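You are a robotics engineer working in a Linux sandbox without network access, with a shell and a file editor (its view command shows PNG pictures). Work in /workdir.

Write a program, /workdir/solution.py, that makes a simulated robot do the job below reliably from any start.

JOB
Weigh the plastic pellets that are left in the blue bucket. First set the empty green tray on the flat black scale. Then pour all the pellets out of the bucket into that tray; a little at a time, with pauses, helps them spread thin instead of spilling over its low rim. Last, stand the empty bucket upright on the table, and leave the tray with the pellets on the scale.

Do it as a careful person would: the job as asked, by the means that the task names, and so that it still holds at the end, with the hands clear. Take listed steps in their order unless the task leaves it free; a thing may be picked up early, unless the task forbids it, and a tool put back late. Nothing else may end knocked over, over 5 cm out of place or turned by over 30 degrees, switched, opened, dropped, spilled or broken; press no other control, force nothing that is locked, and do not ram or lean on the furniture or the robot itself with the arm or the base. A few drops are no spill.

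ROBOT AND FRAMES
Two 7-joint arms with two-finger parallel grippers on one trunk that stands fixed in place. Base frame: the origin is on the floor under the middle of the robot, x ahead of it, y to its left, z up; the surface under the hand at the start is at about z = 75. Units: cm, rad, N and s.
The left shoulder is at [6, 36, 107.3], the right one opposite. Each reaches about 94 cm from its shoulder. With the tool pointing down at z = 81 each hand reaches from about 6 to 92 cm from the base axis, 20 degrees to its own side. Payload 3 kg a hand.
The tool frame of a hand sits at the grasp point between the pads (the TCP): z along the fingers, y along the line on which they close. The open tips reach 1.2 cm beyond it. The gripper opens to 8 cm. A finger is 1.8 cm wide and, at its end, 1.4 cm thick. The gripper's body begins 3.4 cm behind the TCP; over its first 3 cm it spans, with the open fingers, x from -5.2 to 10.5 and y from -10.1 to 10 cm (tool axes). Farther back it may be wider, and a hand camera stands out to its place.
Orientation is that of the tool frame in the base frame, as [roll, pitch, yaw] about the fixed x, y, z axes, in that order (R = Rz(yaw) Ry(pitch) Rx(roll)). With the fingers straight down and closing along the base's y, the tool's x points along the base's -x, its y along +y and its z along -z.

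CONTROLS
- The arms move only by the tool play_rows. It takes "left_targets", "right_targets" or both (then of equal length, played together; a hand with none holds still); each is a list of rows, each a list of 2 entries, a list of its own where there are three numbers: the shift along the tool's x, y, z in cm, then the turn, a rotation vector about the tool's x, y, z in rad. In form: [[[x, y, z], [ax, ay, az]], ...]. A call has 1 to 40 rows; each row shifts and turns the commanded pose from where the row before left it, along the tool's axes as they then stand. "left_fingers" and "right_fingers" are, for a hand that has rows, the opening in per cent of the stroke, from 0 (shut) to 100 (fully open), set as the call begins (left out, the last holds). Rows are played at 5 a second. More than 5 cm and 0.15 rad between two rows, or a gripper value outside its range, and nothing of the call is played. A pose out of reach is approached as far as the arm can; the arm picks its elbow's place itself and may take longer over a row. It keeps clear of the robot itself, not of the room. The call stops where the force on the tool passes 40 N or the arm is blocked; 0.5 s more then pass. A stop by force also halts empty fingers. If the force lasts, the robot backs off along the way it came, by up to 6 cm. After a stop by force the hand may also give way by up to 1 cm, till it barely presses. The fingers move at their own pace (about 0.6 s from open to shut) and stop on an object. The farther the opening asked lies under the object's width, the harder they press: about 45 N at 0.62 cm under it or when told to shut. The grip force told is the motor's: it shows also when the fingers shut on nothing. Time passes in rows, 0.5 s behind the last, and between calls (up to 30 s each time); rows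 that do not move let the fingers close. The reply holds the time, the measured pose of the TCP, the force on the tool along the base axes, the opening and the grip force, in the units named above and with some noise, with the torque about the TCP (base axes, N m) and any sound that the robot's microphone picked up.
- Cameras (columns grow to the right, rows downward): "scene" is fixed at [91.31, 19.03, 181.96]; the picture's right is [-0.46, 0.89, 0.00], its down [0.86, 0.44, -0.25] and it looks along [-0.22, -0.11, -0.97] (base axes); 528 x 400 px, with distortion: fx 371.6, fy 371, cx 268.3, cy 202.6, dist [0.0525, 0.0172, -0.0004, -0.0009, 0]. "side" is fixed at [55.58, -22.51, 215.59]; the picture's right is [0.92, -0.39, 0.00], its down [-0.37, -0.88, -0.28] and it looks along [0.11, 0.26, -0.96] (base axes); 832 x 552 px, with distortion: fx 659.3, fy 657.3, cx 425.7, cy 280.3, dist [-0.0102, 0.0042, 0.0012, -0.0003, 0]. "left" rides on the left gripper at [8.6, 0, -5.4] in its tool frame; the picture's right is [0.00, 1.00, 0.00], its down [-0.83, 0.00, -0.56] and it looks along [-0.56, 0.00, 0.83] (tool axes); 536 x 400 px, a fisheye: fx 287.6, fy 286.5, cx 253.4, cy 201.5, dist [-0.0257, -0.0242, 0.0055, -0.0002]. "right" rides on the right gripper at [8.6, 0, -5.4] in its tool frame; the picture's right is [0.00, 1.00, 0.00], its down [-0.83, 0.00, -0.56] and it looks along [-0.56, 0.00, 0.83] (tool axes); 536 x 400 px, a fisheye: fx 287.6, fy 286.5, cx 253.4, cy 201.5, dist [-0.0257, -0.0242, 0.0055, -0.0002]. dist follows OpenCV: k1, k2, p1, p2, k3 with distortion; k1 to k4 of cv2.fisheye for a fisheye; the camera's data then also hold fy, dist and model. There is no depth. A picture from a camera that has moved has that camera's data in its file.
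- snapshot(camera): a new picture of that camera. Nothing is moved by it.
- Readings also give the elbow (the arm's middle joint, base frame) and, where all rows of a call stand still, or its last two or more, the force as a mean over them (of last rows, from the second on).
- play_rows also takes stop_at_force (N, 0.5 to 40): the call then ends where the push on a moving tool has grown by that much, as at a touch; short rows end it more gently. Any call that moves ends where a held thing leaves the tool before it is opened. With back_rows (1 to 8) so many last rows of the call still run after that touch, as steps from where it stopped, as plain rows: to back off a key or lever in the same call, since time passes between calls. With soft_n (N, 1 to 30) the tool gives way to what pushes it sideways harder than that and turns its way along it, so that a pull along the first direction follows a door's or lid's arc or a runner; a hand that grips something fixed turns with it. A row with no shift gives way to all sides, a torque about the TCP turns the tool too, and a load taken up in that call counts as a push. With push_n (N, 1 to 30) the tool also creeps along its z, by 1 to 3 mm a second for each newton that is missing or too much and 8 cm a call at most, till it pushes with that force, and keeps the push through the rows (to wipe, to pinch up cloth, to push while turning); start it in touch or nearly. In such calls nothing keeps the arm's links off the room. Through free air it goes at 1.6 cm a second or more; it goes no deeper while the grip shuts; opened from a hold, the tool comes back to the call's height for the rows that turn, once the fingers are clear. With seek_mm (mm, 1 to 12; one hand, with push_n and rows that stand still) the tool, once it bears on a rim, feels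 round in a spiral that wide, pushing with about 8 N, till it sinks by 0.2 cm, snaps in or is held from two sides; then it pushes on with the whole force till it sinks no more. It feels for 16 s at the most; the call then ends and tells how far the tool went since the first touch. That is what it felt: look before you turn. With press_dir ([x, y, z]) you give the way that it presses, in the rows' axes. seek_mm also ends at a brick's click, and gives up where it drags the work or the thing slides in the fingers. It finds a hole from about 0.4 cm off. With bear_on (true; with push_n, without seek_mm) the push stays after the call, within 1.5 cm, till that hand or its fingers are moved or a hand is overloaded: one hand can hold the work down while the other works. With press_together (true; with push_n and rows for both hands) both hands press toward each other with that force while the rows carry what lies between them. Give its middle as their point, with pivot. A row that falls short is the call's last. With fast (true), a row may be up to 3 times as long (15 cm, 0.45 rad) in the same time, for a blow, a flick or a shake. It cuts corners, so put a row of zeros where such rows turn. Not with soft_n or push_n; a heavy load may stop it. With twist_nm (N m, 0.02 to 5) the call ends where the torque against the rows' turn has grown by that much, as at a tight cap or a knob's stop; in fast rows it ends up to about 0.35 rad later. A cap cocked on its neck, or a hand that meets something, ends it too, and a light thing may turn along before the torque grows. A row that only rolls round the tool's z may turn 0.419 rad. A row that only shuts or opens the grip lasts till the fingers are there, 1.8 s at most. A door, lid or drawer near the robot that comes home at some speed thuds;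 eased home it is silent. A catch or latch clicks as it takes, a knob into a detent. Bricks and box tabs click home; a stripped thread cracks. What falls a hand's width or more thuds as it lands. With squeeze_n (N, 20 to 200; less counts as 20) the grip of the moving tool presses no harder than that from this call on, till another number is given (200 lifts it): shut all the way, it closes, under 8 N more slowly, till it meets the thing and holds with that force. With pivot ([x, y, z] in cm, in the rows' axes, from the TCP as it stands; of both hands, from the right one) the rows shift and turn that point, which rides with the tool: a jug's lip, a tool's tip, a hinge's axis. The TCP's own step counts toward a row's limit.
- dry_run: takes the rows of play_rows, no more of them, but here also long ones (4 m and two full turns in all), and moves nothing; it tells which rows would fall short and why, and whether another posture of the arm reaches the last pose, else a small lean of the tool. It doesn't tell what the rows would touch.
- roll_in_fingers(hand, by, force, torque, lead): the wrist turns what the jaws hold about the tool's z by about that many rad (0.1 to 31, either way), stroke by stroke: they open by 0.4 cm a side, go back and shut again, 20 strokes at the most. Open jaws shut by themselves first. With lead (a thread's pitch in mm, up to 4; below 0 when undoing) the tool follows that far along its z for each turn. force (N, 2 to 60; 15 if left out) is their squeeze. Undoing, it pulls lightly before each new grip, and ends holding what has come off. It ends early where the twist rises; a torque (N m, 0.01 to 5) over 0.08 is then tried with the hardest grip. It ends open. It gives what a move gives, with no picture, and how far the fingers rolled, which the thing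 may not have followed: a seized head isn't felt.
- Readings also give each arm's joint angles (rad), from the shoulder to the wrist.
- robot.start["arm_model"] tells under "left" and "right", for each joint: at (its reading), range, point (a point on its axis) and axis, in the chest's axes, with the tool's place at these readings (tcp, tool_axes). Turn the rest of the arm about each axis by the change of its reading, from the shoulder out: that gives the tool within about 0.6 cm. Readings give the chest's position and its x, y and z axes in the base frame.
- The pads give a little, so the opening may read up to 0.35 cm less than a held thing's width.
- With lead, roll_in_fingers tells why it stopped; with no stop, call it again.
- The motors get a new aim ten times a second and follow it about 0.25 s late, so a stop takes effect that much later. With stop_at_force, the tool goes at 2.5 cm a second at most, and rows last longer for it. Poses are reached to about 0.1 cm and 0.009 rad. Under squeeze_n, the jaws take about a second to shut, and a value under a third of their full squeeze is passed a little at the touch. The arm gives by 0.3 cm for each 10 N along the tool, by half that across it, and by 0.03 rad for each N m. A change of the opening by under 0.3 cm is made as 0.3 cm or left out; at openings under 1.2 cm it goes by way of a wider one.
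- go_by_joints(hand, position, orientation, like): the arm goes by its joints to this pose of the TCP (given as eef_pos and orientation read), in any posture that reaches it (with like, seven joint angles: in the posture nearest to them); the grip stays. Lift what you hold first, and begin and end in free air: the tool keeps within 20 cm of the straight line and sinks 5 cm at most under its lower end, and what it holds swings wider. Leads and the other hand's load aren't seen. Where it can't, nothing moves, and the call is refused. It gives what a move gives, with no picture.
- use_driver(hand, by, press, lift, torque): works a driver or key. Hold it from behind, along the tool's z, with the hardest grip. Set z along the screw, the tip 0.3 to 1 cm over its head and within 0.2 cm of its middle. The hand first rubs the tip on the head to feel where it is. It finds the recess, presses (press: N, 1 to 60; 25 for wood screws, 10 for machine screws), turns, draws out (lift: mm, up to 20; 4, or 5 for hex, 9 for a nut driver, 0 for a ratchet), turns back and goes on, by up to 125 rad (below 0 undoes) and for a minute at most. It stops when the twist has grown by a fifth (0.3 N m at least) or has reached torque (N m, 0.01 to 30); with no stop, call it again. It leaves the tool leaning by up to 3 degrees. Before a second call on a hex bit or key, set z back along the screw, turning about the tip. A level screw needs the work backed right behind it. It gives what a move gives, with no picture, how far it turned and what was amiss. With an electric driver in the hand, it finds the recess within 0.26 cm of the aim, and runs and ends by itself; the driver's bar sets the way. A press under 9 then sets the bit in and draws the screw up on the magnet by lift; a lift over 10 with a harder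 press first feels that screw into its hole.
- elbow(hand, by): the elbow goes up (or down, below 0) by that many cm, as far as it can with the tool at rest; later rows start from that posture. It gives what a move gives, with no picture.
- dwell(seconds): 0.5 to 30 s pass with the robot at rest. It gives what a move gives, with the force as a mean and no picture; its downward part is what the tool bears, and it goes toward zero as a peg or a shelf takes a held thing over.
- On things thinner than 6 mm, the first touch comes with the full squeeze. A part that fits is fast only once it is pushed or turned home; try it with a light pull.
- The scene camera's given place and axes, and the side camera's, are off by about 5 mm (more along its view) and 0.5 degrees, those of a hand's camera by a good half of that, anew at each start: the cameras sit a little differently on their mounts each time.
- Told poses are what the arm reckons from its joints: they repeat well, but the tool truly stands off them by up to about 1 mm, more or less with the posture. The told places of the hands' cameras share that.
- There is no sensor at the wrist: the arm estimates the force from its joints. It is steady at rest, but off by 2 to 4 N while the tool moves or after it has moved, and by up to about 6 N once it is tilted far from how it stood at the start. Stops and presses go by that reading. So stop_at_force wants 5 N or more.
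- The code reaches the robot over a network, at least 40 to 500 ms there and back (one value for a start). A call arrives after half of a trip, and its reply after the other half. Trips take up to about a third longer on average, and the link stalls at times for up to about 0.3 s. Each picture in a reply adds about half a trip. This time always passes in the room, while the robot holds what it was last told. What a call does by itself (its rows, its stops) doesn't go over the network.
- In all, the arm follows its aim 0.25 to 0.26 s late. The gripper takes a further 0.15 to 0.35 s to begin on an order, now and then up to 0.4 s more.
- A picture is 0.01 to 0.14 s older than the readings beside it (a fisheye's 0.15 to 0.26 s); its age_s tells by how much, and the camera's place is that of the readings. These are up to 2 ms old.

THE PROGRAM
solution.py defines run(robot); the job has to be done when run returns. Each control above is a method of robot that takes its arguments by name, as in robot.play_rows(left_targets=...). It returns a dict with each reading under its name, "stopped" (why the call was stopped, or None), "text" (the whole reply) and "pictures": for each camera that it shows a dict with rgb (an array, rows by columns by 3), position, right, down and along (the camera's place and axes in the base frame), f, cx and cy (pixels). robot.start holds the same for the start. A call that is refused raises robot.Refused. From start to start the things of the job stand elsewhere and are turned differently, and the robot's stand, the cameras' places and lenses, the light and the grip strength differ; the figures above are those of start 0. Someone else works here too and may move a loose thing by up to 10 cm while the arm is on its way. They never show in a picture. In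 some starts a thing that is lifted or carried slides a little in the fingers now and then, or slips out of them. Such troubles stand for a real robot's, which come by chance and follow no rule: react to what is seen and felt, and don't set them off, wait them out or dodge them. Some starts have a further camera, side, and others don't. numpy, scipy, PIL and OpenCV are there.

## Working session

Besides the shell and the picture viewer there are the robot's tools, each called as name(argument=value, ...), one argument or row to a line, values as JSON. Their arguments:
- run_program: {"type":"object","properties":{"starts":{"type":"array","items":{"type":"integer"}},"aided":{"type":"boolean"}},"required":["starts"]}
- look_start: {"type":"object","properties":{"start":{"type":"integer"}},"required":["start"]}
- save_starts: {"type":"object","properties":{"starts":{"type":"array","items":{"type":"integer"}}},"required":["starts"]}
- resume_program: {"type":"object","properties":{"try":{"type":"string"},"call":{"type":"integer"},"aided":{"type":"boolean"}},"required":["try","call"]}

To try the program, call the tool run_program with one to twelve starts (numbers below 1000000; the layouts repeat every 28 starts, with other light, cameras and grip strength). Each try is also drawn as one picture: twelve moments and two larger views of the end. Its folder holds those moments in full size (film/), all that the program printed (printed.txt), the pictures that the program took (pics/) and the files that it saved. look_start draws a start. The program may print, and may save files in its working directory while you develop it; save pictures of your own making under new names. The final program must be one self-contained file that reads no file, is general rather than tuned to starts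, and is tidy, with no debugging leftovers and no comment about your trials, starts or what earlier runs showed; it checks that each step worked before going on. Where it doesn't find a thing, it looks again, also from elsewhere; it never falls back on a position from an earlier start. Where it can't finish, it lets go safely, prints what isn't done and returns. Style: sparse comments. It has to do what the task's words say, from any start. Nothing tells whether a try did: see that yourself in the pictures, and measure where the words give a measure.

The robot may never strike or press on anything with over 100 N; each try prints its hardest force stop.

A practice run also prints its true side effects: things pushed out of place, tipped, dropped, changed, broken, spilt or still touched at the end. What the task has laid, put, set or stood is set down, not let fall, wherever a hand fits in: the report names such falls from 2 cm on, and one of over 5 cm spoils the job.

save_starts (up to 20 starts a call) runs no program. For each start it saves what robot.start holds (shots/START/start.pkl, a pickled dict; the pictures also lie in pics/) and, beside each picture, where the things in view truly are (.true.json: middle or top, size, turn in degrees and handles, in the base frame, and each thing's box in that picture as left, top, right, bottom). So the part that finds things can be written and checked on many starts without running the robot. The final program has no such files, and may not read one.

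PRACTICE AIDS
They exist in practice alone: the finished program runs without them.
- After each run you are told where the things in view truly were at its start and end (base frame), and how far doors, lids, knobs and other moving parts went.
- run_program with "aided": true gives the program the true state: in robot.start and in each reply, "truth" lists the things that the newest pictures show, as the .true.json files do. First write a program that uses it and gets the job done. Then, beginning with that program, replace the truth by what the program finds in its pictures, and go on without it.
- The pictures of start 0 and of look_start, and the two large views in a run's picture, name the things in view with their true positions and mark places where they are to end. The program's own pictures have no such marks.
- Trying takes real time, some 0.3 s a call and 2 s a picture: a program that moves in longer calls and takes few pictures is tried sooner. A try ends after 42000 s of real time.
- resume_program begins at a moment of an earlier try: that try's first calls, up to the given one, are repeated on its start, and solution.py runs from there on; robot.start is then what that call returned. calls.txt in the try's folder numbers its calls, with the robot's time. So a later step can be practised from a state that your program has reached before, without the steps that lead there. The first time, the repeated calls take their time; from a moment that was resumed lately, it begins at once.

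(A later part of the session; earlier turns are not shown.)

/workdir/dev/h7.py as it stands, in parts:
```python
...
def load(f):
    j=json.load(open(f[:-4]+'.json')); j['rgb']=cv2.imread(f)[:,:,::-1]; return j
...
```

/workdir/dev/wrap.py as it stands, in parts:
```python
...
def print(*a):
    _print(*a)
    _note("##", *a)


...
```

```bash
cd /workdir && sed -n 760,1047p solution.py
```

```text
            while missing and self.update(missing[0], views):
                missing.pop(0)
            if not missing:
                return
        raise Trouble(f"the {missing[0].name} was not found")

    def view_from_above(self, shape, aside=(0, 0)):
        x, y = self.poses[shape][:2, 3] + aside
        if shape is BUCKET:
            hand = "left"
            places = [(12, 0, 127.5, 0), (12, 0, 124, 0.1), (18, 0, 123, 0.25), (24, 0, 122, 0.35)]
        else:
            hand, side = "right", np.interp(y, [-25, 0], [0, 6])
            places = [(12, side, 106, 0), (12, side + 6, 108, 0), (20, side, 106, 0.2),
                      (26, side + 6, 106, 0.35), (12, side, 120, 0)]
        goals = [shift(x - back, y - side, z) @ DOWN @ turn(y=-lean) @ shift(*-CAMERA[:3, 3])
                 for back, side, z, lean in places]
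        if not any(near(self.rig.aim[hand], goal, 2.5, 0.05) for goal in goals):
            self.rig.travel(hand, goals, self.poses[BUCKET], fingers=100)
        return self.rig.look(hand)

    def inspect(self, shape):
        """Measures a thing with a hand's camera from close above."""
        for aside in ((0, 0), (-3, 2), (2, -3)):
            before, views = self.poses[shape], self.view_from_above(shape, aside)
            if not self.update(shape, views):
                self.survey()
            elif near(before, self.poses[shape], 4, np.inf):
                if shape is BUCKET:
                    self.poses[shape] = locate(shape, views, self.poses[shape])[0]
                if shape is SCALE:
                    self.poses[shape] = display_ahead(self.poses[shape], views)
                return self.poses[shape]
        raise Trouble(f"the {shape.name} could not be measured")

    def confirm(self, hand, shape):
        """The pose of a thing that the hand hovers over, if it has stayed in place."""
        known = self.poses[shape]
        borders = borders_of(shape, known, self.rig.look(hand))
        if borders:
            slack = (1, 1, 0, 0, 0, 0.02 if shape is BUCKET else 0.1)
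            pose, _, met = fit(shape, known, borders, slack, widths=(15, 5, 1.5))
            if coverage(shape, pose, borders, met) > 0.3 and near(pose, known, 2, 0.15):
                return pose
        raise Trouble(f"the {shape.name} is no longer where it was")

    def still_there(self, hand, shape):
        known = self.poses[shape]
        own, *others = self.rig.look(hand, "left" if hand == "right" else "right", "scene")
        pose, seen = locate(shape, others, known, any_yaw=False)
        return mismatch(shape, known, own) < 0.015 and (seen < 0.6 or near(pose, known, 3.5, np.inf))

    def take(self, hand, shape, way, grip):
        """Grips a thing by its wall, looking again on the way down."""
        rig, back = self.rig, inv(self.poses[shape] @ grip) @ way[-1]
        if not rig.move(hand, way, fingers=OPEN):
            raise Trouble(f"the hand did not get to the {shape.name}")
        pose = self.poses[shape] = self.confirm(hand, shape)
        goal = pose @ grip
        if not rig.move(hand, [between(goal @ back, goal, 0.3), goal @ shift(z=-0.4)], step=1, stop_at_force=7):
            raise Trouble(f"the fingers met something at the {shape.name}")
        if not self.still_there(hand, shape):
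            raise Trouble(f"the {shape.name} is no longer where it was")
        for depth in (0, 0.15, 0.3):  # the bucket's bail stops a finger that is not deep enough
            rig.move(hand, [goal @ shift(z=depth)], step=0.1)
            if rig.fingers(hand, 0) < WALL:
                break
            rig.fingers(hand, OPEN)
        if not EMPTY < rig.width(hand) < WALL:
            raise Trouble(f"the fingers did not get the {shape.name}'s wall")
        self.grip = self.first_grip = grip

    def held(self, hand):
        return self.rig.pose(hand) @ inv(self.grip)

    def carry(self, hand, shape, poses, **pace):
        """Takes a held thing through the poses, then measures its grip; tells whether both went well."""
        arrived = self.rig.move(hand, [pose @ self.grip for pose in poses], **pace)
        return self.see_grip(hand, shape) and arrived

    def see_grip(self, hand, shape):
        """Measures how the held thing sits in the fingers now; tells whether it was seen."""
        pose = self.held(hand)
        own = self.rig.look("right")
        if self.rig.width(hand) < EMPTY:
            self.poses[shape] = shift(*pose[:2, 3], TABLE) @ turn(z=yaw_of(pose))
            self.fallen.add(shape)
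            raise Trouble(f"the {shape.name} slipped out of the fingers")
        if shape is TRAY:
            if np.mean(own[0].masks["green"] != self.tray_look) < 0.04:  # it has not slid
                return True
            self.tray_look = own[0].masks["green"]
            views, slack = own + self.rig.look("scene", "left"), [0.2, 0.2, 0.4, 0.05, 0.05, 0.01]
        else:
            views, slack = own + self.rig.look("scene"), [0.1, 0.05, 0.25, 0.06, 0.04, 0.005]
            if pose[2, 2] > 0.7 and self.rig.width(hand) < WALL:  # it hangs with its wall flat between the pads
                pose = pose @ self.grip @ turn(x=rotvec(self.first_grip, self.grip)[0]) @ inv(self.grip)
                slack[3] = 0
        borders = borders_of(shape, pose, views)
        if not borders:
            return False
        pose, _, met = min((fit(shape, pose, borders, slack, self.grip[:3, 3], widths)
                            for widths in ((10, 3, 1.2), (1.2,))), key=lambda result: result[1])
        if coverage(shape, pose, borders, met) < 0.3:
            return False
        self.grip = inv(pose) @ self.rig.pose(hand)
        return True

    def set_down(self, hand, shape, goal, opening):
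        """Lowers a held thing till it bears on what is under it, and lets it go."""
        rig, beyond = self.rig, 0.3 if self.grip is self.first_grip else 1.8
        rig.move(hand, [shift(z=z) @ goal @ self.grip for z in (0.8, -beyond)], step=0.3, spin=0.02, stop_at_force=8)
        self.poses[shape] = goal
        self.fallen.discard(shape)
        rig.fingers(hand, opening)
        rig.move(hand, [shift(z=9.5) @ rig.aim[hand]], step=2.5)

    def place_tray(self):
        rig = self.rig
        bucket, scale = self.poses[BUCKET][:2, 3], self.poses[SCALE][:2, 3]
        lookout = shift(min(bucket[0], scale[0], 70) - 4, max(bucket[1] - 7, scale[1] + 24), 121) @ DOWN
        rig.travel("left", [lookout], self.poses[BUCKET], fingers=100)
        if scale_gap(self.poses[SCALE], self.poses[TRAY][:3, 3]) > 5:
            self.inspect(SCALE)
        way, grip, goal = plan_tray(rig, self.inspect(TRAY), self.poses[SCALE], self.poses[BUCKET])
        self.take("right", TRAY, way, grip)
        self.tray_look = rig.look("right")[0].masks["green"]
        stand, z = self.poses[TRAY], goal[2, 3] + 2.4
        try:
            for place in (stand, goal):
                if not self.carry("right", TRAY, swing(at_height(stand, z), at_height(place, z)), step=2, spin=0.1):
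                    raise Trouble("the tray did not come along")
                if scale_gone(self.poses[SCALE], rig.look("left", "right", "scene")):
                    raise Trouble("the scale has been moved")
            stand = goal
        finally:
            if rig.width("right") > EMPTY:
                self.carry("right", TRAY, swing(self.held("right"), at_height(stand, z - 1)), step=2, spin=0.1)
                self.set_down("right", TRAY, stand, 30)

    def tray_in_place(self):
        if TRAY in self.fallen or scale_gap(self.poses[SCALE], self.poses[TRAY][:3, 3]) > 0:
            return False
        tray = self.inspect(TRAY)
        if scale_gone(self.poses[SCALE], self.rig.look("right")):
            raise Trouble("the scale has been moved")
        tray = inv(self.poses[SCALE] @ TRAY_ON_SCALE) @ tray
        return norm(tray[:3, 3]) < 2.7 and abs(wrap(4 * yaw_of(tray))) < 4 * 12 * DEG

    def move_bucket(self, poses, **pace):
        if not self.carry("left", BUCKET, poses, **pace):
            raise Trouble("the bucket did not come along")
        if self.held("left")[2, 2] > 0.4 and (self.rig.width("left") > WALL or self.grip[2, 3] > BUCKET_HEIGHT - 1):
            raise Trouble("the bucket has slid down to its rim")

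    def lift_bucket(self, stand, long_way=False):
        lifted = shift(z=LIFT) @ self.poses[BUCKET]
        self.move_bucket([lifted], step=0.7)
        self.move_bucket(swing(lifted, shift(z=LIFT) @ stand, long_way), step=1.5, spin=0.08)

    def stand_bucket(self):
        """Stands the held bucket under where it hangs."""
        if self.rig.width("left") > EMPTY:
            pose = self.held("left")
            self.set_down("left", BUCKET, shift(*pose[:2, 3], TABLE) @ turn(z=yaw_of(pose)), 90)

    def turn_bucket(self):
        lookouts = [shift(45, -25, 108) @ turn(z=angle) @ DOWN for angle in (1.2, 0.6, 0)]
        self.rig.travel("right", lookouts, self.poses[BUCKET])
        way, grip, stand = plan_turn(self.rig, self.poses[BUCKET], self.poses[SCALE])
        self.take("left", BUCKET, way, grip)
        try:
            self.lift_bucket(stand)
        finally:
            self.stand_bucket()

    def pour(self):
        rig = self.rig
        for _ in range(3):
            plan = plan_pour(rig, self.inspect(BUCKET), self.poses[TRAY], self.poses[SCALE])
            if plan:
                break
            self.turn_bucket()
        else:
            raise Trouble("the side opposite the spout is out of reach")
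        (way, stand, long_way, yaw, pull), room = plan
        tray = self.poses[TRAY]
        over = carrying_poses(stand, tray, yaw, pull)
        rig.travel("right", watching_poses(tray, yaw, room), self.poses[BUCKET], fingers=100)
        self.take("left", BUCKET, way, POUR_GRIP)
        try:
            self.lift_bucket(stand, long_way)
        except Trouble:
            self.stand_bucket()
            raise
        try:
            for part in (over[:2], over[2:5], over[5:9], over[9:]):
                self.watch_tray(tray)
                self.move_bucket(part, step=1.8, spin=0.05)
            self.tip_out(tray, yaw)
        finally:
            if rig.width("left") > EMPTY:
                self.bring_back(stand, over, tray, yaw)

    def watch_tray(self, tray):
        if self.update(TRAY, self.rig.look("right", "scene")) and not near(self.poses[TRAY], tray, 2, np.inf):
            raise Trouble("the tray has been moved")
        self.poses[TRAY] = tray

    def tilt_bucket(self, tray, yaw, tilt, gap, **pace):
        """Tilts the bucket over the tray, less far than asked where the arm has no room."""
        poses = [pouring_pose(tray, yaw, tilt - less * DEG, gap) for less in (0, 3, 6, 9, 12)]
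        margin = self.rig.rate("left", [[pose @ self.grip] * 2 for pose in poses])[0]
        self.move_bucket([poses[np.argmax(np.minimum(margin, 0))]], **pace)

    def tip_out(self, tray, yaw):
        """Pours a little at a time, with pauses, and shakes the last pellets off the ledge in the spout."""
        for tilt, gap in ((93 * DEG, 3), (98 * DEG, 2)):
            self.watch_tray(tray)
            self.tilt_bucket(tray, yaw, tilt, gap, step=0.8, spin=0.02)
        for tilt in FLOW_TILTS[::4 if self.poured else 1]:
            self.tilt_bucket(tray, yaw, tilt, 1.5, step=0.4, spin=0.008)
        for tilt in (127 * DEG, LAST_TILT):
            self.tilt_bucket(tray, yaw, tilt, 2, step=1, spin=0.025)
        for reach in (1.1, 1.6, 2.1):
            self.tilt_bucket(tray, yaw, LAST_TILT, 2, step=1, spin=0.025)
            stroke = apply(turn(z=yaw), [0, reach, 0])
            shake = [shift(*side * stroke) @ self.rig.aim["left"] for side in (1, -1) * 4 + (0, 0)]
            if not self.rig.play("left", shake):
                raise Trouble("the bucket was stopped over the tray")
            self.see_grip("left", BUCKET)
        self.poured = True

    def bring_back(self, stand, over, tray, yaw):
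        """Takes the bucket back the way it came, in stages, as it settles anew in the fingers."""
        tilt = np.arccos(np.clip(self.held("left")[2, 2], -1, 1))
        poses = [pouring_pose(tray, yaw, less, 3) for less in np.arange(tilt - 4 * DEG, LEVEL_TILT, -8 * DEG)]
        poses += [pose for pose in over[::-1] if pose[2, 2] >= np.cos(tilt) - 1e-6]
        for part in np.array_split(poses, 1 + len(poses) // 5):
            if not self.carry("left", BUCKET, part, step=2.2, spin=0.07):
                self.carry("left", BUCKET, [shift(z=4) @ self.held("left"), shift(z=4) @ part[-1]], step=1.5, spin=0.05)
        self.carry("left", BUCKET, [over[0], shift(z=LIFT) @ stand], step=1.5, spin=0.05)
        self.stand_bucket()

    def bucket_empty(self):
        """Looks into the bucket once it has been poured from."""
        return self.poured and not pellets_in_bucket(self.inspect(BUCKET), *self.rig.look("left"))

    def let_go(self):
        """Opens both hands and lifts them clear."""
        rig = self.rig
        for hand, opening, clear in (("right", 50, TRAY_TOP + 8), ("left", 100, TABLE + BUCKET_HEIGHT + 7)):
            if rig.width(hand) < 3.5:
                rig.fingers(hand, opening)
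            if rig.aim[hand][2, 3] < clear - 1:
                rig.move(hand, [at_height(rig.aim[hand], clear)], step=2)

    def attempt(self):
        tray, pellets, bucket = self.done
        self.survey()
        self.done[tray] = self.tray_in_place()
        if not self.done[tray]:
            self.place_tray()
            if not self.tray_in_place():
                raise Trouble("the tray does not stand well on the scale")
        self.done[tray] = True
        for _ in range(3):
            if self.bucket_empty() and BUCKET not in self.fallen:
                break
            self.pour()
        empty = self.bucket_empty()
        self.done[bucket] = True
        if not self.tray_in_place():
            raise Trouble("the tray no longer stands well on the scale")
        self.done[pellets] = empty and pellets_in_tray(self.poses[TRAY], self.rig.look("right")) > 0.05


def run(robot):
    job = Job(robot)
    for _ in range(10):
        try:
            job.attempt()
            break
        except (Trouble, robot.Refused) as trouble:
            print("Starting over:", trouble)
            job.let_go()
    undone = [step for step, done in job.done.items() if not done]
    print("Not done: " + "; ".join(undone) if undone else "Done.")
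```

run_program(
  starts=[1030,1031,1032,1033,1034,1035,1036,1037,1038,1039,1040,1041],
)

```text
start 1030: the program ran to its end; ended at 560 s after 391 calls; force stops 0; side effects: none; picture: runs/038_start1030/film.png
truly, at the start (base frame, cm): finished parts tray middle [53.0, -23.0, 77.0], turned 0.0 degrees; pellet scale middle [72.8, 10.3, 75.9], turned 88.0 degrees; bucket middle [39.1, 24.6, 88.2], turned -84.0 degrees; aisle row first table top top [124.0, 7.0, 75.0], turned 0.0 degrees; bucket handle middle [25.9, 23.3, 98.8], turned to 93.0 degrees (shut 93.0, open -93.0)
truly, at the end (base frame, cm): finished parts tray middle [70.9, 10.3, 78.8], turned -2.0 degrees; pellet scale middle [72.8, 10.3, 75.9], turned 88.0 degrees; bucket middle [52.6, 44.2, 88.2], turned 3.0 degrees; aisle row first table top top [124.0, 7.0, 75.0], turned 0.0 degrees; bucket handle middle [53.2, 31.0, 98.8], turned to 93.0 degrees (shut 93.0, open -93.0)
truly, parts that move: bucket handle turns from 93 (shut) to -93 (open) degrees: 93 at the start, 92.8 to 93 on the way, 93 at the end; pellet scale tare button slides from 0 (shut) to 2 (open) mm: -0 at the start, -0 to -0 on the way, -0 at the end
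Starting over: the bucket has slid down to its rim
Starting over: the fingers did not get the bucket's wall
Starting over: the fingers did not get the bucket's wall
Starting over: the fingers did not get the bucket's wall
Starting over: the fingers did not get the bucket's wall
Starting over: the fingers did not get the bucket's wall
Starting over: the fingers did not get the bucket's wall
Starting over: the fingers did not get the bucket's wall
Starting over: the fingers did not get the bucket's wall
Starting over: the fingers did not get the bucket's wall
Not done: all pellets in the tray; empty bucket stood up

start 1031: the program ran to its end; ended at 392 s after 301 calls; force stops 0; side effects: none; picture: runs/038_start1031/film.png
truly, at the start (base frame, cm): finished parts tray middle [63.0, -23.0, 77.0], turned 0.0 degrees; pellet scale middle [45.9, -2.8, 75.9], turned -87.0 degrees; bucket middle [50.3, 28.0, 88.2], turned 7.0 degrees; aisle row first table top top [134.0, 7.0, 75.0], turned 0.0 degrees; bucket handle middle [52.0, 14.8, 98.8], turned to 93.0 degrees (shut 93.0, open -93.0); pellet scale tare button middle [37.6, -8.7, 76.9], slid to -0.0 (shut 0.0, open 0.2)
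truly, at the end (base frame, cm): finished parts tray middle [47.6, -3.0, 78.8], turned 3.0 degrees; pellet scale middle [45.9, -2.8, 75.9], turned -87.0 degrees; bucket middle [48.8, 30.1, 88.2], turned 0.0 degrees; aisle row first table top top [134.0, 7.0, 75.0], turned 0.0 degrees; pellet scale tare button middle [37.6, -8.7, 76.9], slid to -0.0 (shut 0.0, open 0.2); bucket handle middle [48.6, 16.8, 98.8], turned to 93.0 degrees (shut 93.0, open -93.0)
truly, parts that move: bucket handle turns from 93 (shut) to -93 (open) degrees: 93 at the start, 83.5 to 93 on the way, 93 at the end; pellet scale tare button slides from 0 (shut) to 2 (open) mm: -0 at the start, -0 to -0 on the way, -0 at the end
Starting over: the fingers met something at the tray
Starting over: the tray slipped out of the fingers
Starting over: the bucket has slid down to its rim
Done.

start 1032: the program ran to its end; ended at 238 s after 201 calls; force stops 0; side effects: none; picture: runs/038_start1032/film.png
truly, at the start (base frame, cm): finished parts tray middle [68.0, -28.0, 77.0], turned 0.0 degrees; pellet scale middle [86.6, 0.8, 75.9], turned 178.0 degrees; bucket middle [70.0, 30.0, 88.2], turned 0.0 degrees; aisle row first table top top [139.0, 2.0, 75.0], turned 0.0 degrees; bucket handle middle [70.0, 16.7, 98.8], turned to 93.0 degrees (shut 93.0, open -93.0); pellet scale tare button middle [81.4, 9.6, 76.9], slid to -0.0 (shut 0.0, open 0.2)
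truly, at the end (base frame, cm): finished parts tray middle [86.6, -0.7, 78.8], turned 97.0 degrees; pellet scale middle [86.6, 0.8, 75.9], turned 178.0 degrees; bucket middle [69.5, 30.3, 88.2], turned 0.0 degrees; aisle row first table top top [139.0, 2.0, 75.0], turned 0.0 degrees; bucket handle middle [69.4, 17.1, 98.8], turned to 93.0 degrees (shut 93.0, open -93.0); pellet scale tare button middle [81.4, 9.6, 76.9], slid to -0.0 (shut 0.0, open 0.2)
truly, parts that move: bucket handle turns from 93 (shut) to -93 (open) degrees: 93 at the start, 87.6 to 93 on the way, 93 at the end; pellet scale tare button slides from 0 (shut) to 2 (open) mm: -0 at the start, -0 to -0 on the way, -0 at the end
Done.

start 1033: the program ran to its end; ended at 261 s after 201 calls; force stops 0; side effects: none; picture: runs/038_start1033/film.png
truly, at the start (base frame, cm): finished parts tray middle [68.0, -33.0, 77.0], turned 0.0 degrees; pellet scale middle [70.0, -7.0, 75.9], turned 90.0 degrees; bucket middle [53.2, 36.7, 88.2], turned -9.0 degrees; aisle row first table top top [139.0, -3.0, 75.0], turned 0.0 degrees; bucket handle middle [51.1, 23.6, 98.8], turned to 93.0 degrees (shut 93.0, open -93.0); pellet scale tare button middle [78.6, -1.5, 76.9], slid to -0.0 (shut 0.0, open 0.2)
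truly, at the end (base frame, cm): finished parts tray middle [68.2, -6.9, 78.8], turned 0.0 degrees; pellet scale middle [70.0, -7.0, 75.9], turned 90.0 degrees; bucket middle [52.5, 36.8, 88.2], turned 1.0 degrees; aisle row first table top top [139.0, -3.0, 75.0], turned 0.0 degrees; bucket handle middle [52.7, 23.5, 98.8], turned to 93.0 degrees (shut 93.0, open -93.0); pellet scale tare button middle [78.6, -1.5, 76.9], slid to -0.0 (shut 0.0, open 0.2)
truly, parts that move: bucket handle turns from 93 (shut) to -93 (open) degrees: 93 at the start, 86.6 to 93 on the way, 93 at the end; pellet scale tare button slides from 0 (shut) to 2 (open) mm: -0 at the start, -0 to -0 on the way, -0 at the end
Done.

start 1034: the program ran to its end; ended at 228 s after 201 calls; force stops 0; side effects: none; picture: runs/038_start1034/film.png
truly, at the start (base frame, cm): finished parts tray middle [68.0, -28.0, 77.0], turned 0.0 degrees; pellet scale middle [72.1, 1.5, 75.9], turned 78.0 degrees; bucket middle [59.6, 32.3, 88.2], turned 92.0 degrees; aisle row first table top top [139.0, 2.0, 75.0], turned 0.0 degrees; bucket handle middle [72.9, 32.6, 98.8], turned to 93.0 degrees (shut 93.0, open -93.0)
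truly, at the end (base frame, cm): finished parts tray middle [70.4, 1.6, 78.8], turned -12.0 degrees; pellet scale middle [72.1, 1.5, 75.9], turned 78.0 degrees; bucket middle [59.0, 32.7, 88.2], turned 0.0 degrees; aisle row first table top top [139.0, 2.0, 75.0], turned 0.0 degrees; bucket handle middle [59.0, 19.4, 98.8], turned to 93.0 degrees (shut 93.0, open -93.0); pellet scale tare button middle [81.6, 5.1, 76.9], slid to -0.0 (shut 0.0, open 0.2)
truly, parts that move: bucket handle turns from 93 (shut) to -93 (open) degrees: 93 at the start, 86.7 to 93 on the way, 93 at the end; pellet scale tare button slides from 0 (shut) to 2 (open) mm: -0 at the start, -0 to -0 on the way, -0 at the end
Done.

start 1035: the program ran to its end; ended at 338 s after 248 calls; force stops 0; side effects: none; picture: runs/038_start1035/film.png
truly, at the start (base frame, cm): finished parts tray middle [63.0, -28.0, 77.0], turned 0.0 degrees; pellet scale middle [53.8, 1.0, 75.9], turned -81.0 degrees; bucket middle [65.0, 30.0, 88.2], turned 0.0 degrees; aisle row first table top top [134.0, 2.0, 75.0], turned 0.0 degrees; bucket handle middle [65.0, 16.7, 98.8], turned to 93.0 degrees (shut 93.0, open -93.0); pellet scale tare button middle [46.2, -5.8, 76.9], slid to -0.0 (shut 0.0, open 0.2)
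truly, at the end (base frame, cm): finished parts tray middle [55.5, 1.0, 78.8], turned 9.0 degrees; pellet scale middle [53.8, 1.0, 75.9], turned -81.0 degrees; bucket middle [63.9, 30.4, 88.2], turned 0.0 degrees; aisle row first table top top [134.0, 2.0, 75.0], turned 0.0 degrees; pellet scale tare button middle [46.2, -5.8, 76.9], slid to -0.0 (shut 0.0, open 0.2); bucket handle middle [64.0, 17.1, 98.8], turned to 93.0 degrees (shut 93.0, open -93.0)
truly, parts that move: bucket handle turns from 93 (shut) to -93 (open) degrees: 93 at the start, 85.8 to 93 on the way, 93 at the end; pellet scale tare button slides from 0 (shut) to 2 (open) mm: -0 at the start, -0 to -0 on the way, -0 at the end
Starting over: the bucket has slid down to its rim
Done.

start 1036: the program ran to its end; ended at 296 s after 237 calls; force stops 0; side effects: none; picture: runs/038_start1036/film.png
truly, at the start (base frame, cm): finished parts tray middle [73.0, -23.0, 77.0], turned 0.0 degrees; pellet scale middle [73.1, 9.5, 75.9], turned 91.0 degrees; bucket middle [75.0, 35.0, 88.2], turned 0.0 degrees; aisle row first table top top [144.0, 7.0, 75.0], turned 0.0 degrees; bucket handle middle [75.0, 21.7, 98.8], turned to 93.0 degrees (shut 93.0, open -93.0); pellet scale tare button middle [81.6, 15.1, 76.9], slid to -0.0 (shut 0.0, open 0.2)
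truly, at the end (base frame, cm): finished parts tray middle [71.6, 9.5, 78.8], turned 0.0 degrees; pellet scale middle [73.1, 9.5, 75.9], turned 91.0 degrees; bucket middle [73.6, 34.3, 88.2], turned 0.0 degrees; aisle row first table top top [144.0, 7.0, 75.0], turned 0.0 degrees; bucket handle middle [73.5, 21.0, 98.8], turned to 93.0 degrees (shut 93.0, open -93.0); pellet scale tare button middle [81.6, 15.1, 76.9], slid to -0.0 (shut 0.0, open 0.2)
truly, parts that move: bucket handle turns from 93 (shut) to -93 (open) degrees: 93 at the start, 87.4 to 93 on the way, 93 at the end; pellet scale tare button slides from 0 (shut) to 2 (open) mm: -0 at the start, -0 to -0 on the way, -0 at the end
Starting over: the tray slipped out of the fingers
Done.

start 1037: the program ran to its end; ended at 281 s after 201 calls; force stops 0; side effects: none; picture: runs/038_start1037/film.png
truly, at the start (base frame, cm): finished parts tray middle [73.0, -28.0, 77.0], turned 0.0 degrees; pellet scale middle [75.0, -2.0, 75.9], turned 90.0 degrees; bucket middle [63.3, 29.9, 88.2], turned 85.0 degrees; aisle row first table top top [144.0, 2.0, 75.0], turned 0.0 degrees; bucket handle middle [76.5, 28.7, 98.8], turned to 93.0 degrees (shut 93.0, open -93.0)
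truly, at the end (base frame, cm): finished parts tray middle [73.2, -1.7, 78.8], turned 0.0 degrees; pellet scale middle [75.0, -2.0, 75.9], turned 90.0 degrees; bucket middle [62.4, 29.8, 88.2], turned 1.0 degrees; aisle row first table top top [144.0, 2.0, 75.0], turned 0.0 degrees; bucket handle middle [62.7, 16.5, 98.8], turned to 93.0 degrees (shut 93.0, open -93.0); pellet scale tare button middle [83.6, 3.5, 76.9], slid to -0.0 (shut 0.0, open 0.2)
truly, parts that move: bucket handle turns from 93 (shut) to -93 (open) degrees: 93 at the start, 87 to 93 on the way, 93 at the end; pellet scale tare button slides from 0 (shut) to 2 (open) mm: -0 at the start, -0 to -0 on the way, -0 at the end
Done.

start 1038: the program ran to its end; ended at 207 s after 201 calls; force stops 0; side effects: none; picture: runs/038_start1038/film.png
truly, at the start (base frame, cm): finished parts tray middle [73.0, -28.0, 77.0], turned 0.0 degrees; pellet scale middle [65.7, 3.0, 75.9], turned 73.0 degrees; bucket middle [75.0, 30.0, 88.2], turned 0.0 degrees; aisle row first table top top [144.0, 2.0, 75.0], turned 0.0 degrees; bucket handle middle [75.0, 16.7, 98.8], turned to 93.0 degrees (shut 93.0, open -93.0); pellet scale tare button middle [75.5, 5.8, 76.9], slid to -0.0 (shut 0.0, open 0.2)
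truly, at the end (base frame, cm): finished parts tray middle [64.0, 3.5, 78.8], turned -17.0 degrees; pellet scale middle [65.7, 3.0, 75.9], turned 73.0 degrees; bucket middle [74.2, 29.9, 88.2], turned -2.0 degrees; aisle row first table top top [144.0, 2.0, 75.0], turned 0.0 degrees; bucket handle middle [73.8, 16.6, 98.8], turned to 93.0 degrees (shut 93.0, open -93.0); pellet scale tare button middle [75.5, 5.8, 76.9], slid to -0.0 (shut 0.0, open 0.2)
truly, parts that move: bucket handle turns from 93 (shut) to -93 (open) degrees: 93 at the start, 87.5 to 93 on the way, 93 at the end; pellet scale tare button slides from 0 (shut) to 2 (open) mm: -0 at the start, -0 to -0 on the way, -0 at the end
Done.

start 1039: the program ran to its end; ended at 226 s after 201 calls; force stops 0; side effects: none; picture: runs/038_start1039/film.png
truly, at the start (base frame, cm): finished parts tray middle [68.0, -33.0, 77.0], turned 0.0 degrees; pellet scale middle [70.0, -7.0, 75.9], turned 90.0 degrees; bucket middle [58.7, 20.0, 88.2], turned -85.0 degrees; aisle row first table top top [139.0, -3.0, 75.0], turned 0.0 degrees; bucket handle middle [45.5, 18.9, 98.8], turned to 93.0 degrees (shut 93.0, open -93.0); pellet scale tare button middle [78.6, -1.5, 76.9], slid to -0.0 (shut 0.0, open 0.2)
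truly, at the end (base frame, cm): finished parts tray middle [68.4, -7.1, 78.8], turned 0.0 degrees; pellet scale middle [70.0, -7.0, 75.9], turned 90.0 degrees; bucket middle [57.8, 20.2, 88.2], turned 0.0 degrees; aisle row first table top top [139.0, -3.0, 75.0], turned 0.0 degrees; bucket handle middle [57.9, 7.0, 98.8], turned to 93.0 degrees (shut 93.0, open -93.0); pellet scale tare button middle [78.6, -1.5, 76.9], slid to -0.0 (shut 0.0, open 0.2)
truly, parts that move: bucket handle turns from 93 (shut) to -93 (open) degrees: 93 at the start, 86.8 to 93 on the way, 93 at the end; pellet scale tare button slides from 0 (shut) to 2 (open) mm: -0 at the start, -0 to -0 on the way, -0 at the end
Done.

start 1040: the program ran to its end; ended at 304 s after 290 calls; force stops 0; side effects: none; picture: runs/038_start1040/film.png
truly, at the start (base frame, cm): finished parts tray middle [73.0, -28.0, 77.0], turned 0.0 degrees; pellet scale middle [62.0, 1.3, 75.9], turned -1.0 degrees; bucket middle [75.0, 30.0, 88.2], turned 0.0 degrees; aisle row first table top top [144.0, 2.0, 75.0], turned 0.0 degrees; bucket handle middle [75.0, 16.7, 98.8], turned to 93.0 degrees (shut 93.0, open -93.0); pellet scale tare button middle [67.4, -7.4, 76.9], slid to -0.0 (shut 0.0, open 0.2)
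truly, at the end (base frame, cm): finished parts tray middle [62.4, 2.2, 78.8], turned 89.0 degrees; pellet scale middle [62.0, 1.3, 75.9], turned -1.0 degrees; bucket middle [74.9, 30.1, 88.2], turned 0.0 degrees; aisle row first table top top [144.0, 2.0, 75.0], turned 0.0 degrees; pellet scale tare button middle [67.4, -7.4, 76.9], slid to -0.0 (shut 0.0, open 0.2); bucket handle middle [74.9, 16.8, 98.8], turned to 93.0 degrees (shut 93.0, open -93.0)
truly, parts that move: bucket handle turns from 93 (shut) to -93 (open) degrees: 93 at the start, 87.4 to 93 on the way, 93 at the end; pellet scale tare button slides from 0 (shut) to 2 (open) mm: -0 at the start, -0 to -0 on the way, -0 at the end
Starting over: the fingers met something at the tray
Starting over: the tray slipped out of the fingers
Starting over: the tray slipped out of the fingers
Done.

start 1041: the program ran to its end; ended at 232 s after 201 calls; force stops 0; side effects: none; picture: runs/038_start1041/film.png
truly, at the start (base frame, cm): finished parts tray middle [63.0, -28.0, 77.0], turned 0.0 degrees; pellet scale middle [80.8, 2.7, 75.9], turned -115.0 degrees; bucket middle [65.0, 30.0, 88.2], turned 0.0 degrees; aisle row first table top top [134.0, 2.0, 75.0], turned 0.0 degrees; bucket handle middle [65.0, 16.7, 98.8], turned to 93.0 degrees (shut 93.0, open -93.0); pellet scale tare button middle [70.7, 1.3, 76.9], slid to -0.0 (shut 0.0, open 0.2)
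truly, at the end (base frame, cm): finished parts tray middle [82.5, 2.3, 78.8], turned -24.0 degrees; pellet scale middle [80.8, 2.7, 75.9], turned -114.0 degrees; bucket middle [65.3, 30.2, 88.2], turned -1.0 degrees; aisle row first table top top [134.0, 2.0, 75.0], turned 0.0 degrees; bucket handle middle [65.2, 16.9, 98.8], turned to 93.0 degrees (shut 93.0, open -93.0); pellet scale tare button middle [70.7, 1.3, 76.9], slid to -0.0 (shut 0.0, open 0.2)
truly, parts that move: bucket handle turns from 93 (shut) to -93 (open) degrees: 93 at the start, 87.1 to 93 on the way, 93 at the end; pellet scale tare button slides from 0 (shut) to 2 (open) mm: -0 at the start, -0 to -0 on the way, -0 at the end
Done.
```

```bash
cd /workdir && ls runs/038_start1030 runs/038_start1030/pics | head -300 | tr '\n' ' '; echo; head -c 1500 runs/038_start1030/calls.txt; cat ct.py; cat build.sh; cat src/*dev* 2>/dev/null | head -80; ls src
```

```text
runs/038_start1030: calls.txt film film.png pics printed.txt solution.py  runs/038_start1030/pics: 000_left.json 000_left.png 000_right.json 000_right.png 000_scene.json 000_scene.png 000_side.json 000_side.png 005_right.json 005_right.png 009_right.json 009_right.png 012_right.json 012_right.png 016_right.json 016_right.png 017_left.json 017_left.png 018_scene.json 018_scene.png 024_right.json 024_right.png 027_right.json 027_right.png 028_left.json 028_left.png 030_scene.json 030_scene.png 034_right.json 034_right.png 035_left.json 035_left.png 036_scene.json 036_scene.png 039_right.json 039_right.png 048_right.json 048_right.png 051_left.json 051_left.png 057_left.json 057_left.png 061_left.json 061_left.png 062_right.json 062_right.png 063_scene.json 063_scene.png 070_right.json 070_right.png 071_scene.json 071_scene.png 075_right.json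 075_right.png 076_scene.json 076_scene.png 083_left.json 083_left.png 084_right.json 084_right.png 085_scene.json 085_scene.png 086_side.json 086_side.png 089_right.json 089_right.png 093_left.json 093_left.png 098_left.json 098_left.png 102_left.json 102_left.png 103_right.json 103_right.png 104_scene.json 104_scene.png 125_left.json 125_left.png 126_right.json 126_right.png 127_scene.json 127_scene.png 128_side.json 128_side.png 131_right.json 131_right.png 135_left.json 135_left.png 140_left.json 140_left.png 143_left.json 143_left.png 144_right.json 144_right.png 145_scene.json 145_scene.png 165_left.json 165_left.png 166_right.json 166_right.png 167_scene.json 167_scene.png 168_side.json 168_side.png 171_right.json 171_right.png 174_left.json 174_left.png 179_left.json 179_left.png 182_left.json 182_left.png 183_right.json 183_right.png 184_scene.json 184_scene.png 203_left.json 203_left.png 204_right.json 204_right.png 205_scene.json 205_scene.png 206_side.json 206_side.png 209_right.json 209_right.png 212_left.json 212_left.png 217_left.json 217_left.png 220_left.json 220_left.png 221_right.json 221_right.png 222_scene.json 222_scene.png 241_left.json 241_left.png 242_right.json 242_right.png 243_scene.json 243_scene.png 244_side.json 244_side.png 247_right.json 247_right.png 250_left.json 250_left.png 255_left.json 255_left.png 258_left.json 258_left.png 259_right.json 259_right.png 260_scene.json 260_scene.png 279_left.json 279_left.png 280_right.json 280_right.png 281_scene.json 281_scene.png 282_side.json 282_side.png 285_right.json 285_right.png 288_left.json 288_left.png 292_left.json 292_left.png 296_left.json 296_left.png 297_right.json 297_right.png 298_scene.json 298_scene.png 317_left.json 317_left.png 318_right.json 318_right.png 319_scene.json 319_scene.png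 320_side.json 320_side.png 323_right.json 323_right.png 326_left.json 326_left.png 330_left.json 330_left.png 334_left.json 334_left.png 335_right.json 335_right.png 336_scene.json 336_scene.png 355_left.json 355_left.png 356_right.json 356_right.png 357_scene.json 357_scene.png 358_side.json 358_side.png 361_right.json 361_right.png 364_left.json 364_left.png 368_left.json 368_left.png 371_left.json 371_left.png 372_right.json 372_right.png 374_scene.json 374_scene.png 392_left.json 392_left.png 394_right.json 394_right.png 395_scene.json 395_scene.png 396_side.json 396_side.png 399_right.json 399_right.png 402_left.json 402_left.png 406_left.json 406_left.png 409_left.json 409_left.png 410_right.json 410_right.png 411_scene.json 411_scene.png 
1 4.3 s play_rows
2 7.5 s play_rows
3 8.7 s dwell
4 8.9 s snapshot
5 12.1 s play_rows
6 13.3 s dwell
7 13.5 s snapshot
8 15.9 s play_rows
9 17.1 s dwell
10 17.3 s snapshot
11 21.8 s play_rows
12 23.0 s dwell
13 23.2 s snapshot
14 23.5 s snapshot
15 23.9 s snapshot
16 26.2 s play_rows
17 28.1 s play_rows
18 29.3 s dwell
19 30.5 s dwell
20 30.8 s snapshot
21 32.6 s play_rows
22 33.8 s dwell
23 34.0 s snapshot
24 34.4 s snapshot
25 34.7 s snapshot
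26 39.8 s play_rows
27 41.0 s dwell
28 41.2 s snapshot
29 41.5 s snapshot
30 41.9 s snapshot
31 43.4 s play_rows
32 44.6 s dwell
33 44.8 s snapshot
34 47.2 s play_rows
35 49.0 s play_rows
36 50.2 s dwell
37 52.1 s play_rows
38 54.1 s play_rows
39 55.4 s dwell
40 55.6 s snapshot
41 57.5 s play_rows
42 58.7 s dwell
43 58.9 s snapshot
44 64.3 s play_rows
45 69.9 s play_rows
46 71.1 s dwell
47 71.3 s snapshot
48 76.0 s play_rows
49 77.3 s dwell
50 77.5 s snapshot
51 77.8 s snapshot
52 78.2 s snapshot
53 80.5 s play_rows
54 82.0 s play_rows
55 83.2 s dwell
56 86.1 s play_rows
57 87.3 s dwell
58 87.5 s snapshot
59 87.9 s snapshot
60 93.3 s play_rows
61 94.5 s dwell
62 94.7 s snapshot
63 95.1 s snapshot
64 99.2 s play_rows
65 101.7 s play_rows
66 102.9 s dwell
67 104.8 s play_rows
68 106.1 s dwell
69 106.3 s snapshot
70 106.6 s snapshot
71 107.0 s snapshot
72 107.3 s snapshot
73 110.9 s play_rows
74 112.1 s dwell
75 112.3 s snapshot
76 115.4 s play_rows
77 116.6 s dwell
78 116.9 s snapshot
79 122.3 s play_rows
80 124.4 s play_rows
81 125.6 s import sys
L=[l.split() for l in open(f'runs/{sys.argv[1]}/calls.txt')]; t=0;o=[]
for l in L:
    d=float(l[1])-t; t=float(l[1])
    if l[3]!='snapshot' and int(sys.argv[2])<=int(l[0])<=int(sys.argv[3]): o.append(f"{l[0]}{l[3][0]}{d:.1f}" if l[3]!='dwell' else 'd')
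    if len(l)>4: o.append(str(l[4:]))
print(*o)
#!/bin/bash
cd /workdir; cat src/a_head.py src/b_see.py src/c_arm.py src/d_rig.py src/e_job.py > sol.py
if [ "$1" = final ]; then cp sol.py solution.py; else cat sol.py dev/wrap.py > solution.py; fi
python3 -c "import ast;ast.parse(open('solution.py').read())"
a_head.py
b_see.py
c_arm.py
d_rig.py
e_job.py
```

View /workdir/runs/038_start1030/film.png

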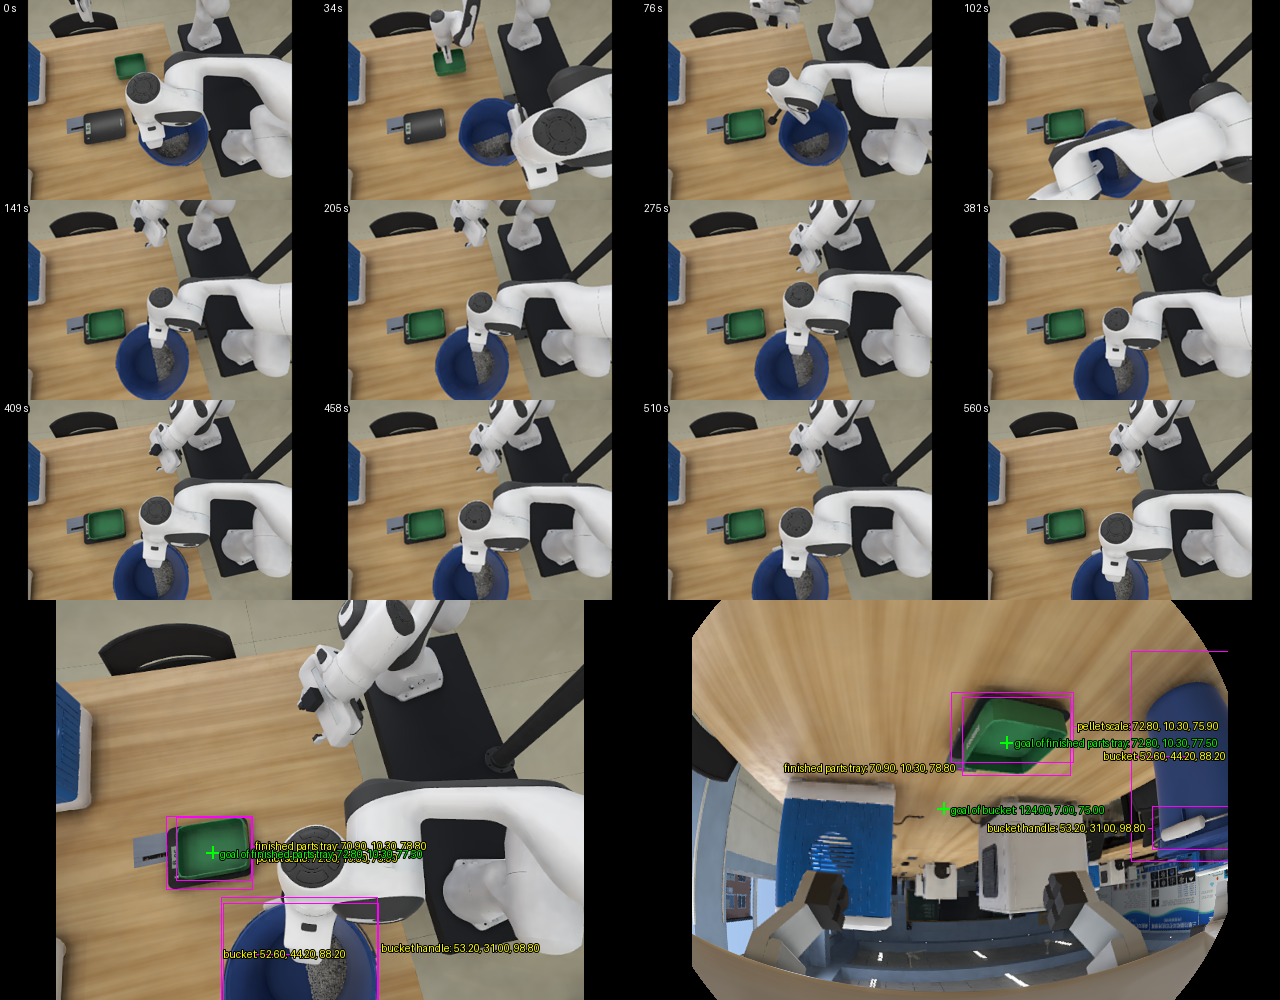

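```bash
cd /workdir && cat dev/wrap.py; python3 - <<'E'
import cv2,numpy as np,json
d='runs/038_start1030/pics/'
n=['061_left','102_left','143_left','062_right','103_right','144_right']
im=[cv2.imread(d+x+'.png') for x in n]
cv2.imwrite('v/a.png',np.vstack([np.hstack(im[:3]),np.hstack(im[3:])]))
for x in ['061_left','102_left','143_left','182_left','220_left','258_left','296_left','334_left','371_left','409_left']:
    j=json.load(open(d+x+'.json'));print(x,j['position'],j['right'])
E
```

```text
# ---- development wrapper
import pickle as _pickle
import time as _time
_run = run
_T = {}
_NAMES = {"tray": ("finished parts tray", 0, 2.0), "scale": ("pellet scale", -90, 0.9), "bucket": ("bucket", 0, 13.22)}
_print = print


def _note(*a):
    with open("notes.txt", "a") as f:
        _print(*a, file=f)


def print(*a):
    _print(*a)
    _note("##", *a)


class _Proxy:
    def __init__(self, robot):
        self._r, self.start, self.Refused, self.n, self.t = robot, robot.start, robot.Refused, 0, 0
        self._see(robot.start)
        self.start = dict(robot.start, pictures={k: v for k, v in robot.start["pictures"].items() if k != "none"})

    def _see(self, rep):
        for t in rep.get("truth") or []:
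            _T[t["name"]] = t

    def __getattr__(self, name):
        def call(**kw):
            rep = getattr(self._r, name)(**kw)
            self.n += 1
            self.t = rep.get("time", self.t)
            self._see(rep)
            with open("log.txt", "a") as f:
                h = "left" if "left_targets" in kw else "right" if "right_targets" in kw else None
                _print(self.n, name, {k: (len(v) if k.endswith("targets") else v) for k, v in kw.items()}, self.t,
                       *([rep[h + k] for k in ("_eef_pos", "_wrist_force", "_torque", "_gripper_width", "_grip_force", "_joint angles")] if h else []), file=f)
            if name not in ("snapshot", "dry_run"):
                for l in rep["text"].split("\n"):
                    if not l.startswith(("time", "left_", "right_", "chest", "left joints allow", "right joints allow", "stops so far")):
                        (_note if "as was asked" in l else print)(f"  !![{self.n}] {l[:110]}")
            return rep
        return call


def _cmp(shape, pose):
    name, dy, h = _NAMES[shape.name]
    c = apply(pose, [0, 0, h])
    s = f"{shape.name} {np.round(c, 1)} yaw {yaw_of(pose) / DEG:.0f} tilt {np.arccos(np.clip(pose[2, 2], -1, 1)) / DEG:.1f}"
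    if name in _T:
        t = _T[name]
        k = 2 if shape is TRAY else 1
        s += f" ERR {np.round(c - t['centre'], 1)} {wrap(k * (yaw_of(pose) - (t['yaw'] + dy) * DEG)) / k / DEG:.0f} tilt {t['tilt']}"
    return s


def run(robot):
    P = _Proxy(robot)
    G = globals()

    def hook(owner, name, show):
        old = owner[name] if isinstance(owner, dict) else getattr(owner, name)

        def new(*a, **k):
            t0 = _time.process_time()
            before = (a[0].grip, dict(a[0].poses)) if owner is Job else None
            try:
                r = old(*a, **k)
            finally:
                if name in ("see_grip", "confirm", "still_there", "bucket_empty", "tray_in_place"):
                    j = a[0]
                    with open("rec.pkl", "ab") as f:
                        _pickle.dump(dict(n=P.n, name=name, args=[getattr(x, "name", x) for x in a[1:]], grip=before[0], truth=dict(_T),
                                          poses={s.name: p for s, p in before[1].items()}, after={s.name: p for s, p in j.poses.items()},
                                          hands={h: j.rig.pose(h) for h in j.rig.arms}, width={h: j.rig.width(h) for h in j.rig.arms},
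                                          views={c: v.raw for c, v in j.rig.views.items()}), f)
            dt = _time.process_time() - t0
            s = show(r, *a, **k)
            if s:
                _note(f"[{P.n} {P.t:.0f}s] {name}: {s}" + (f" cpu {dt:.0f}" if dt > 2.5 else ""))
            return r
        owner.__setitem__(name, new) if isinstance(owner, dict) else setattr(owner, name, new)

    def raw(r, v, p, g=1):
        v.raw = dict(p, gains=g, rgb=cv2.imencode(".png", np.asarray(p["rgb"], np.uint8))[1])

    def bail(j, hand, sh):
        t = _T.get("bucket handle")
        return f" bail {np.round(apply(inv(j.rig.pose(hand)), t['centre']), 1)}" if t and sh is BUCKET else ""

    cov = [0]
    hook(View, "__init__", raw)
    hook(G, "coverage", lambda r, *a: cov.__setitem__(0, round(r, 2)))
    hook(Job, "update", lambda r, j, sh, *a, **k: (_cmp(sh, j.poses[sh]) if r else sh.name + " unseen") + f" cov {cov[0]}")
    hook(Job, "confirm", lambda r, j, hand, sh, *a: _cmp(sh, r) + f" cov {cov[0]}")
    hook(Job, "take", lambda r, j, hand, sh, *a: _cmp(sh, j.poses[sh]) + f" w {j.rig.width(hand)} g {j.rig.reading[hand + '_grip_force']}" + bail(j, hand, sh))
    hook(Job, "see_grip", lambda r, j, hand, sh, *a: _cmp(sh, j.held(hand)) + f" cov {cov[0]} w {j.rig.width(hand)} grip {np.round(j.grip[:3, 3], 1)}" + (f" {np.round(rotvec(POUR_GRIP, j.grip) / DEG)}" if sh is BUCKET else "") + bail(j, hand, sh))
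    hook(Job, "still_there", lambda r, *a: "")
    hook(G, "mismatch", lambda r, *a: f"{r:.3f}")
    hook(Job, "set_down", lambda r, j, hand, sh, *a: "")
    hook(Job, "bucket_empty", lambda r, *a: "")
    hook(Job, "tray_in_place", lambda r, *a: "")
    hook(G, "plan_tray", lambda r, *a: f"{np.round(r[1][:3, 3], 1)} {np.round(r[1][:3, 0], 2)} goal yaw {yaw_of(r[2]) / DEG:.0f}")
    hook(G, "plan_pour", lambda r, *a: str(r and (np.round(r[0][1][:2, 3], 1), r[0][2], round(r[0][3] / DEG), r[0][4])))
    hook(G, "plan_turn", lambda r, *a: f"{np.round(r[1][:3, 3], 1)} to {np.round(r[2][:2, 3], 1)} {yaw_of(r[2]) / DEG:.0f}")
    hook(G, "pellets_in_bucket", lambda r, *a: str(r))
    hook(G, "pellets_in_tray", lambda r, *a: f"{r:.2f}")
    _run(P)
061_left [54.27, 17.93, 103.91] [0.5643, -0.8163, -0.1234]
102_left [35.69, 23.92, 104.66] [0.3447, 0.9331, 0.1021]
143_left [36.16, 25.15, 104.63] [0.3395, 0.9351, 0.1025]
182_left [36.62, 26.35, 104.61] [0.3282, 0.9394, 0.0984]
220_left [37.08, 27.52, 104.68] [0.3218, 0.9415, 0.1]
258_left [37.44, 28.75, 104.64] [0.3159, 0.9437, 0.099]
296_left [37.96, 29.9, 104.62] [0.3053, 0.9468, 0.1019]
334_left [38.28, 31.19, 104.65] [0.3053, 0.9471, 0.0995]
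371_left [38.43, 32.65, 104.6] [0.3129, 0.9446, 0.099]
409_left [38.73, 33.97, 104.6] [0.3238, 0.9404, 0.1041]
```

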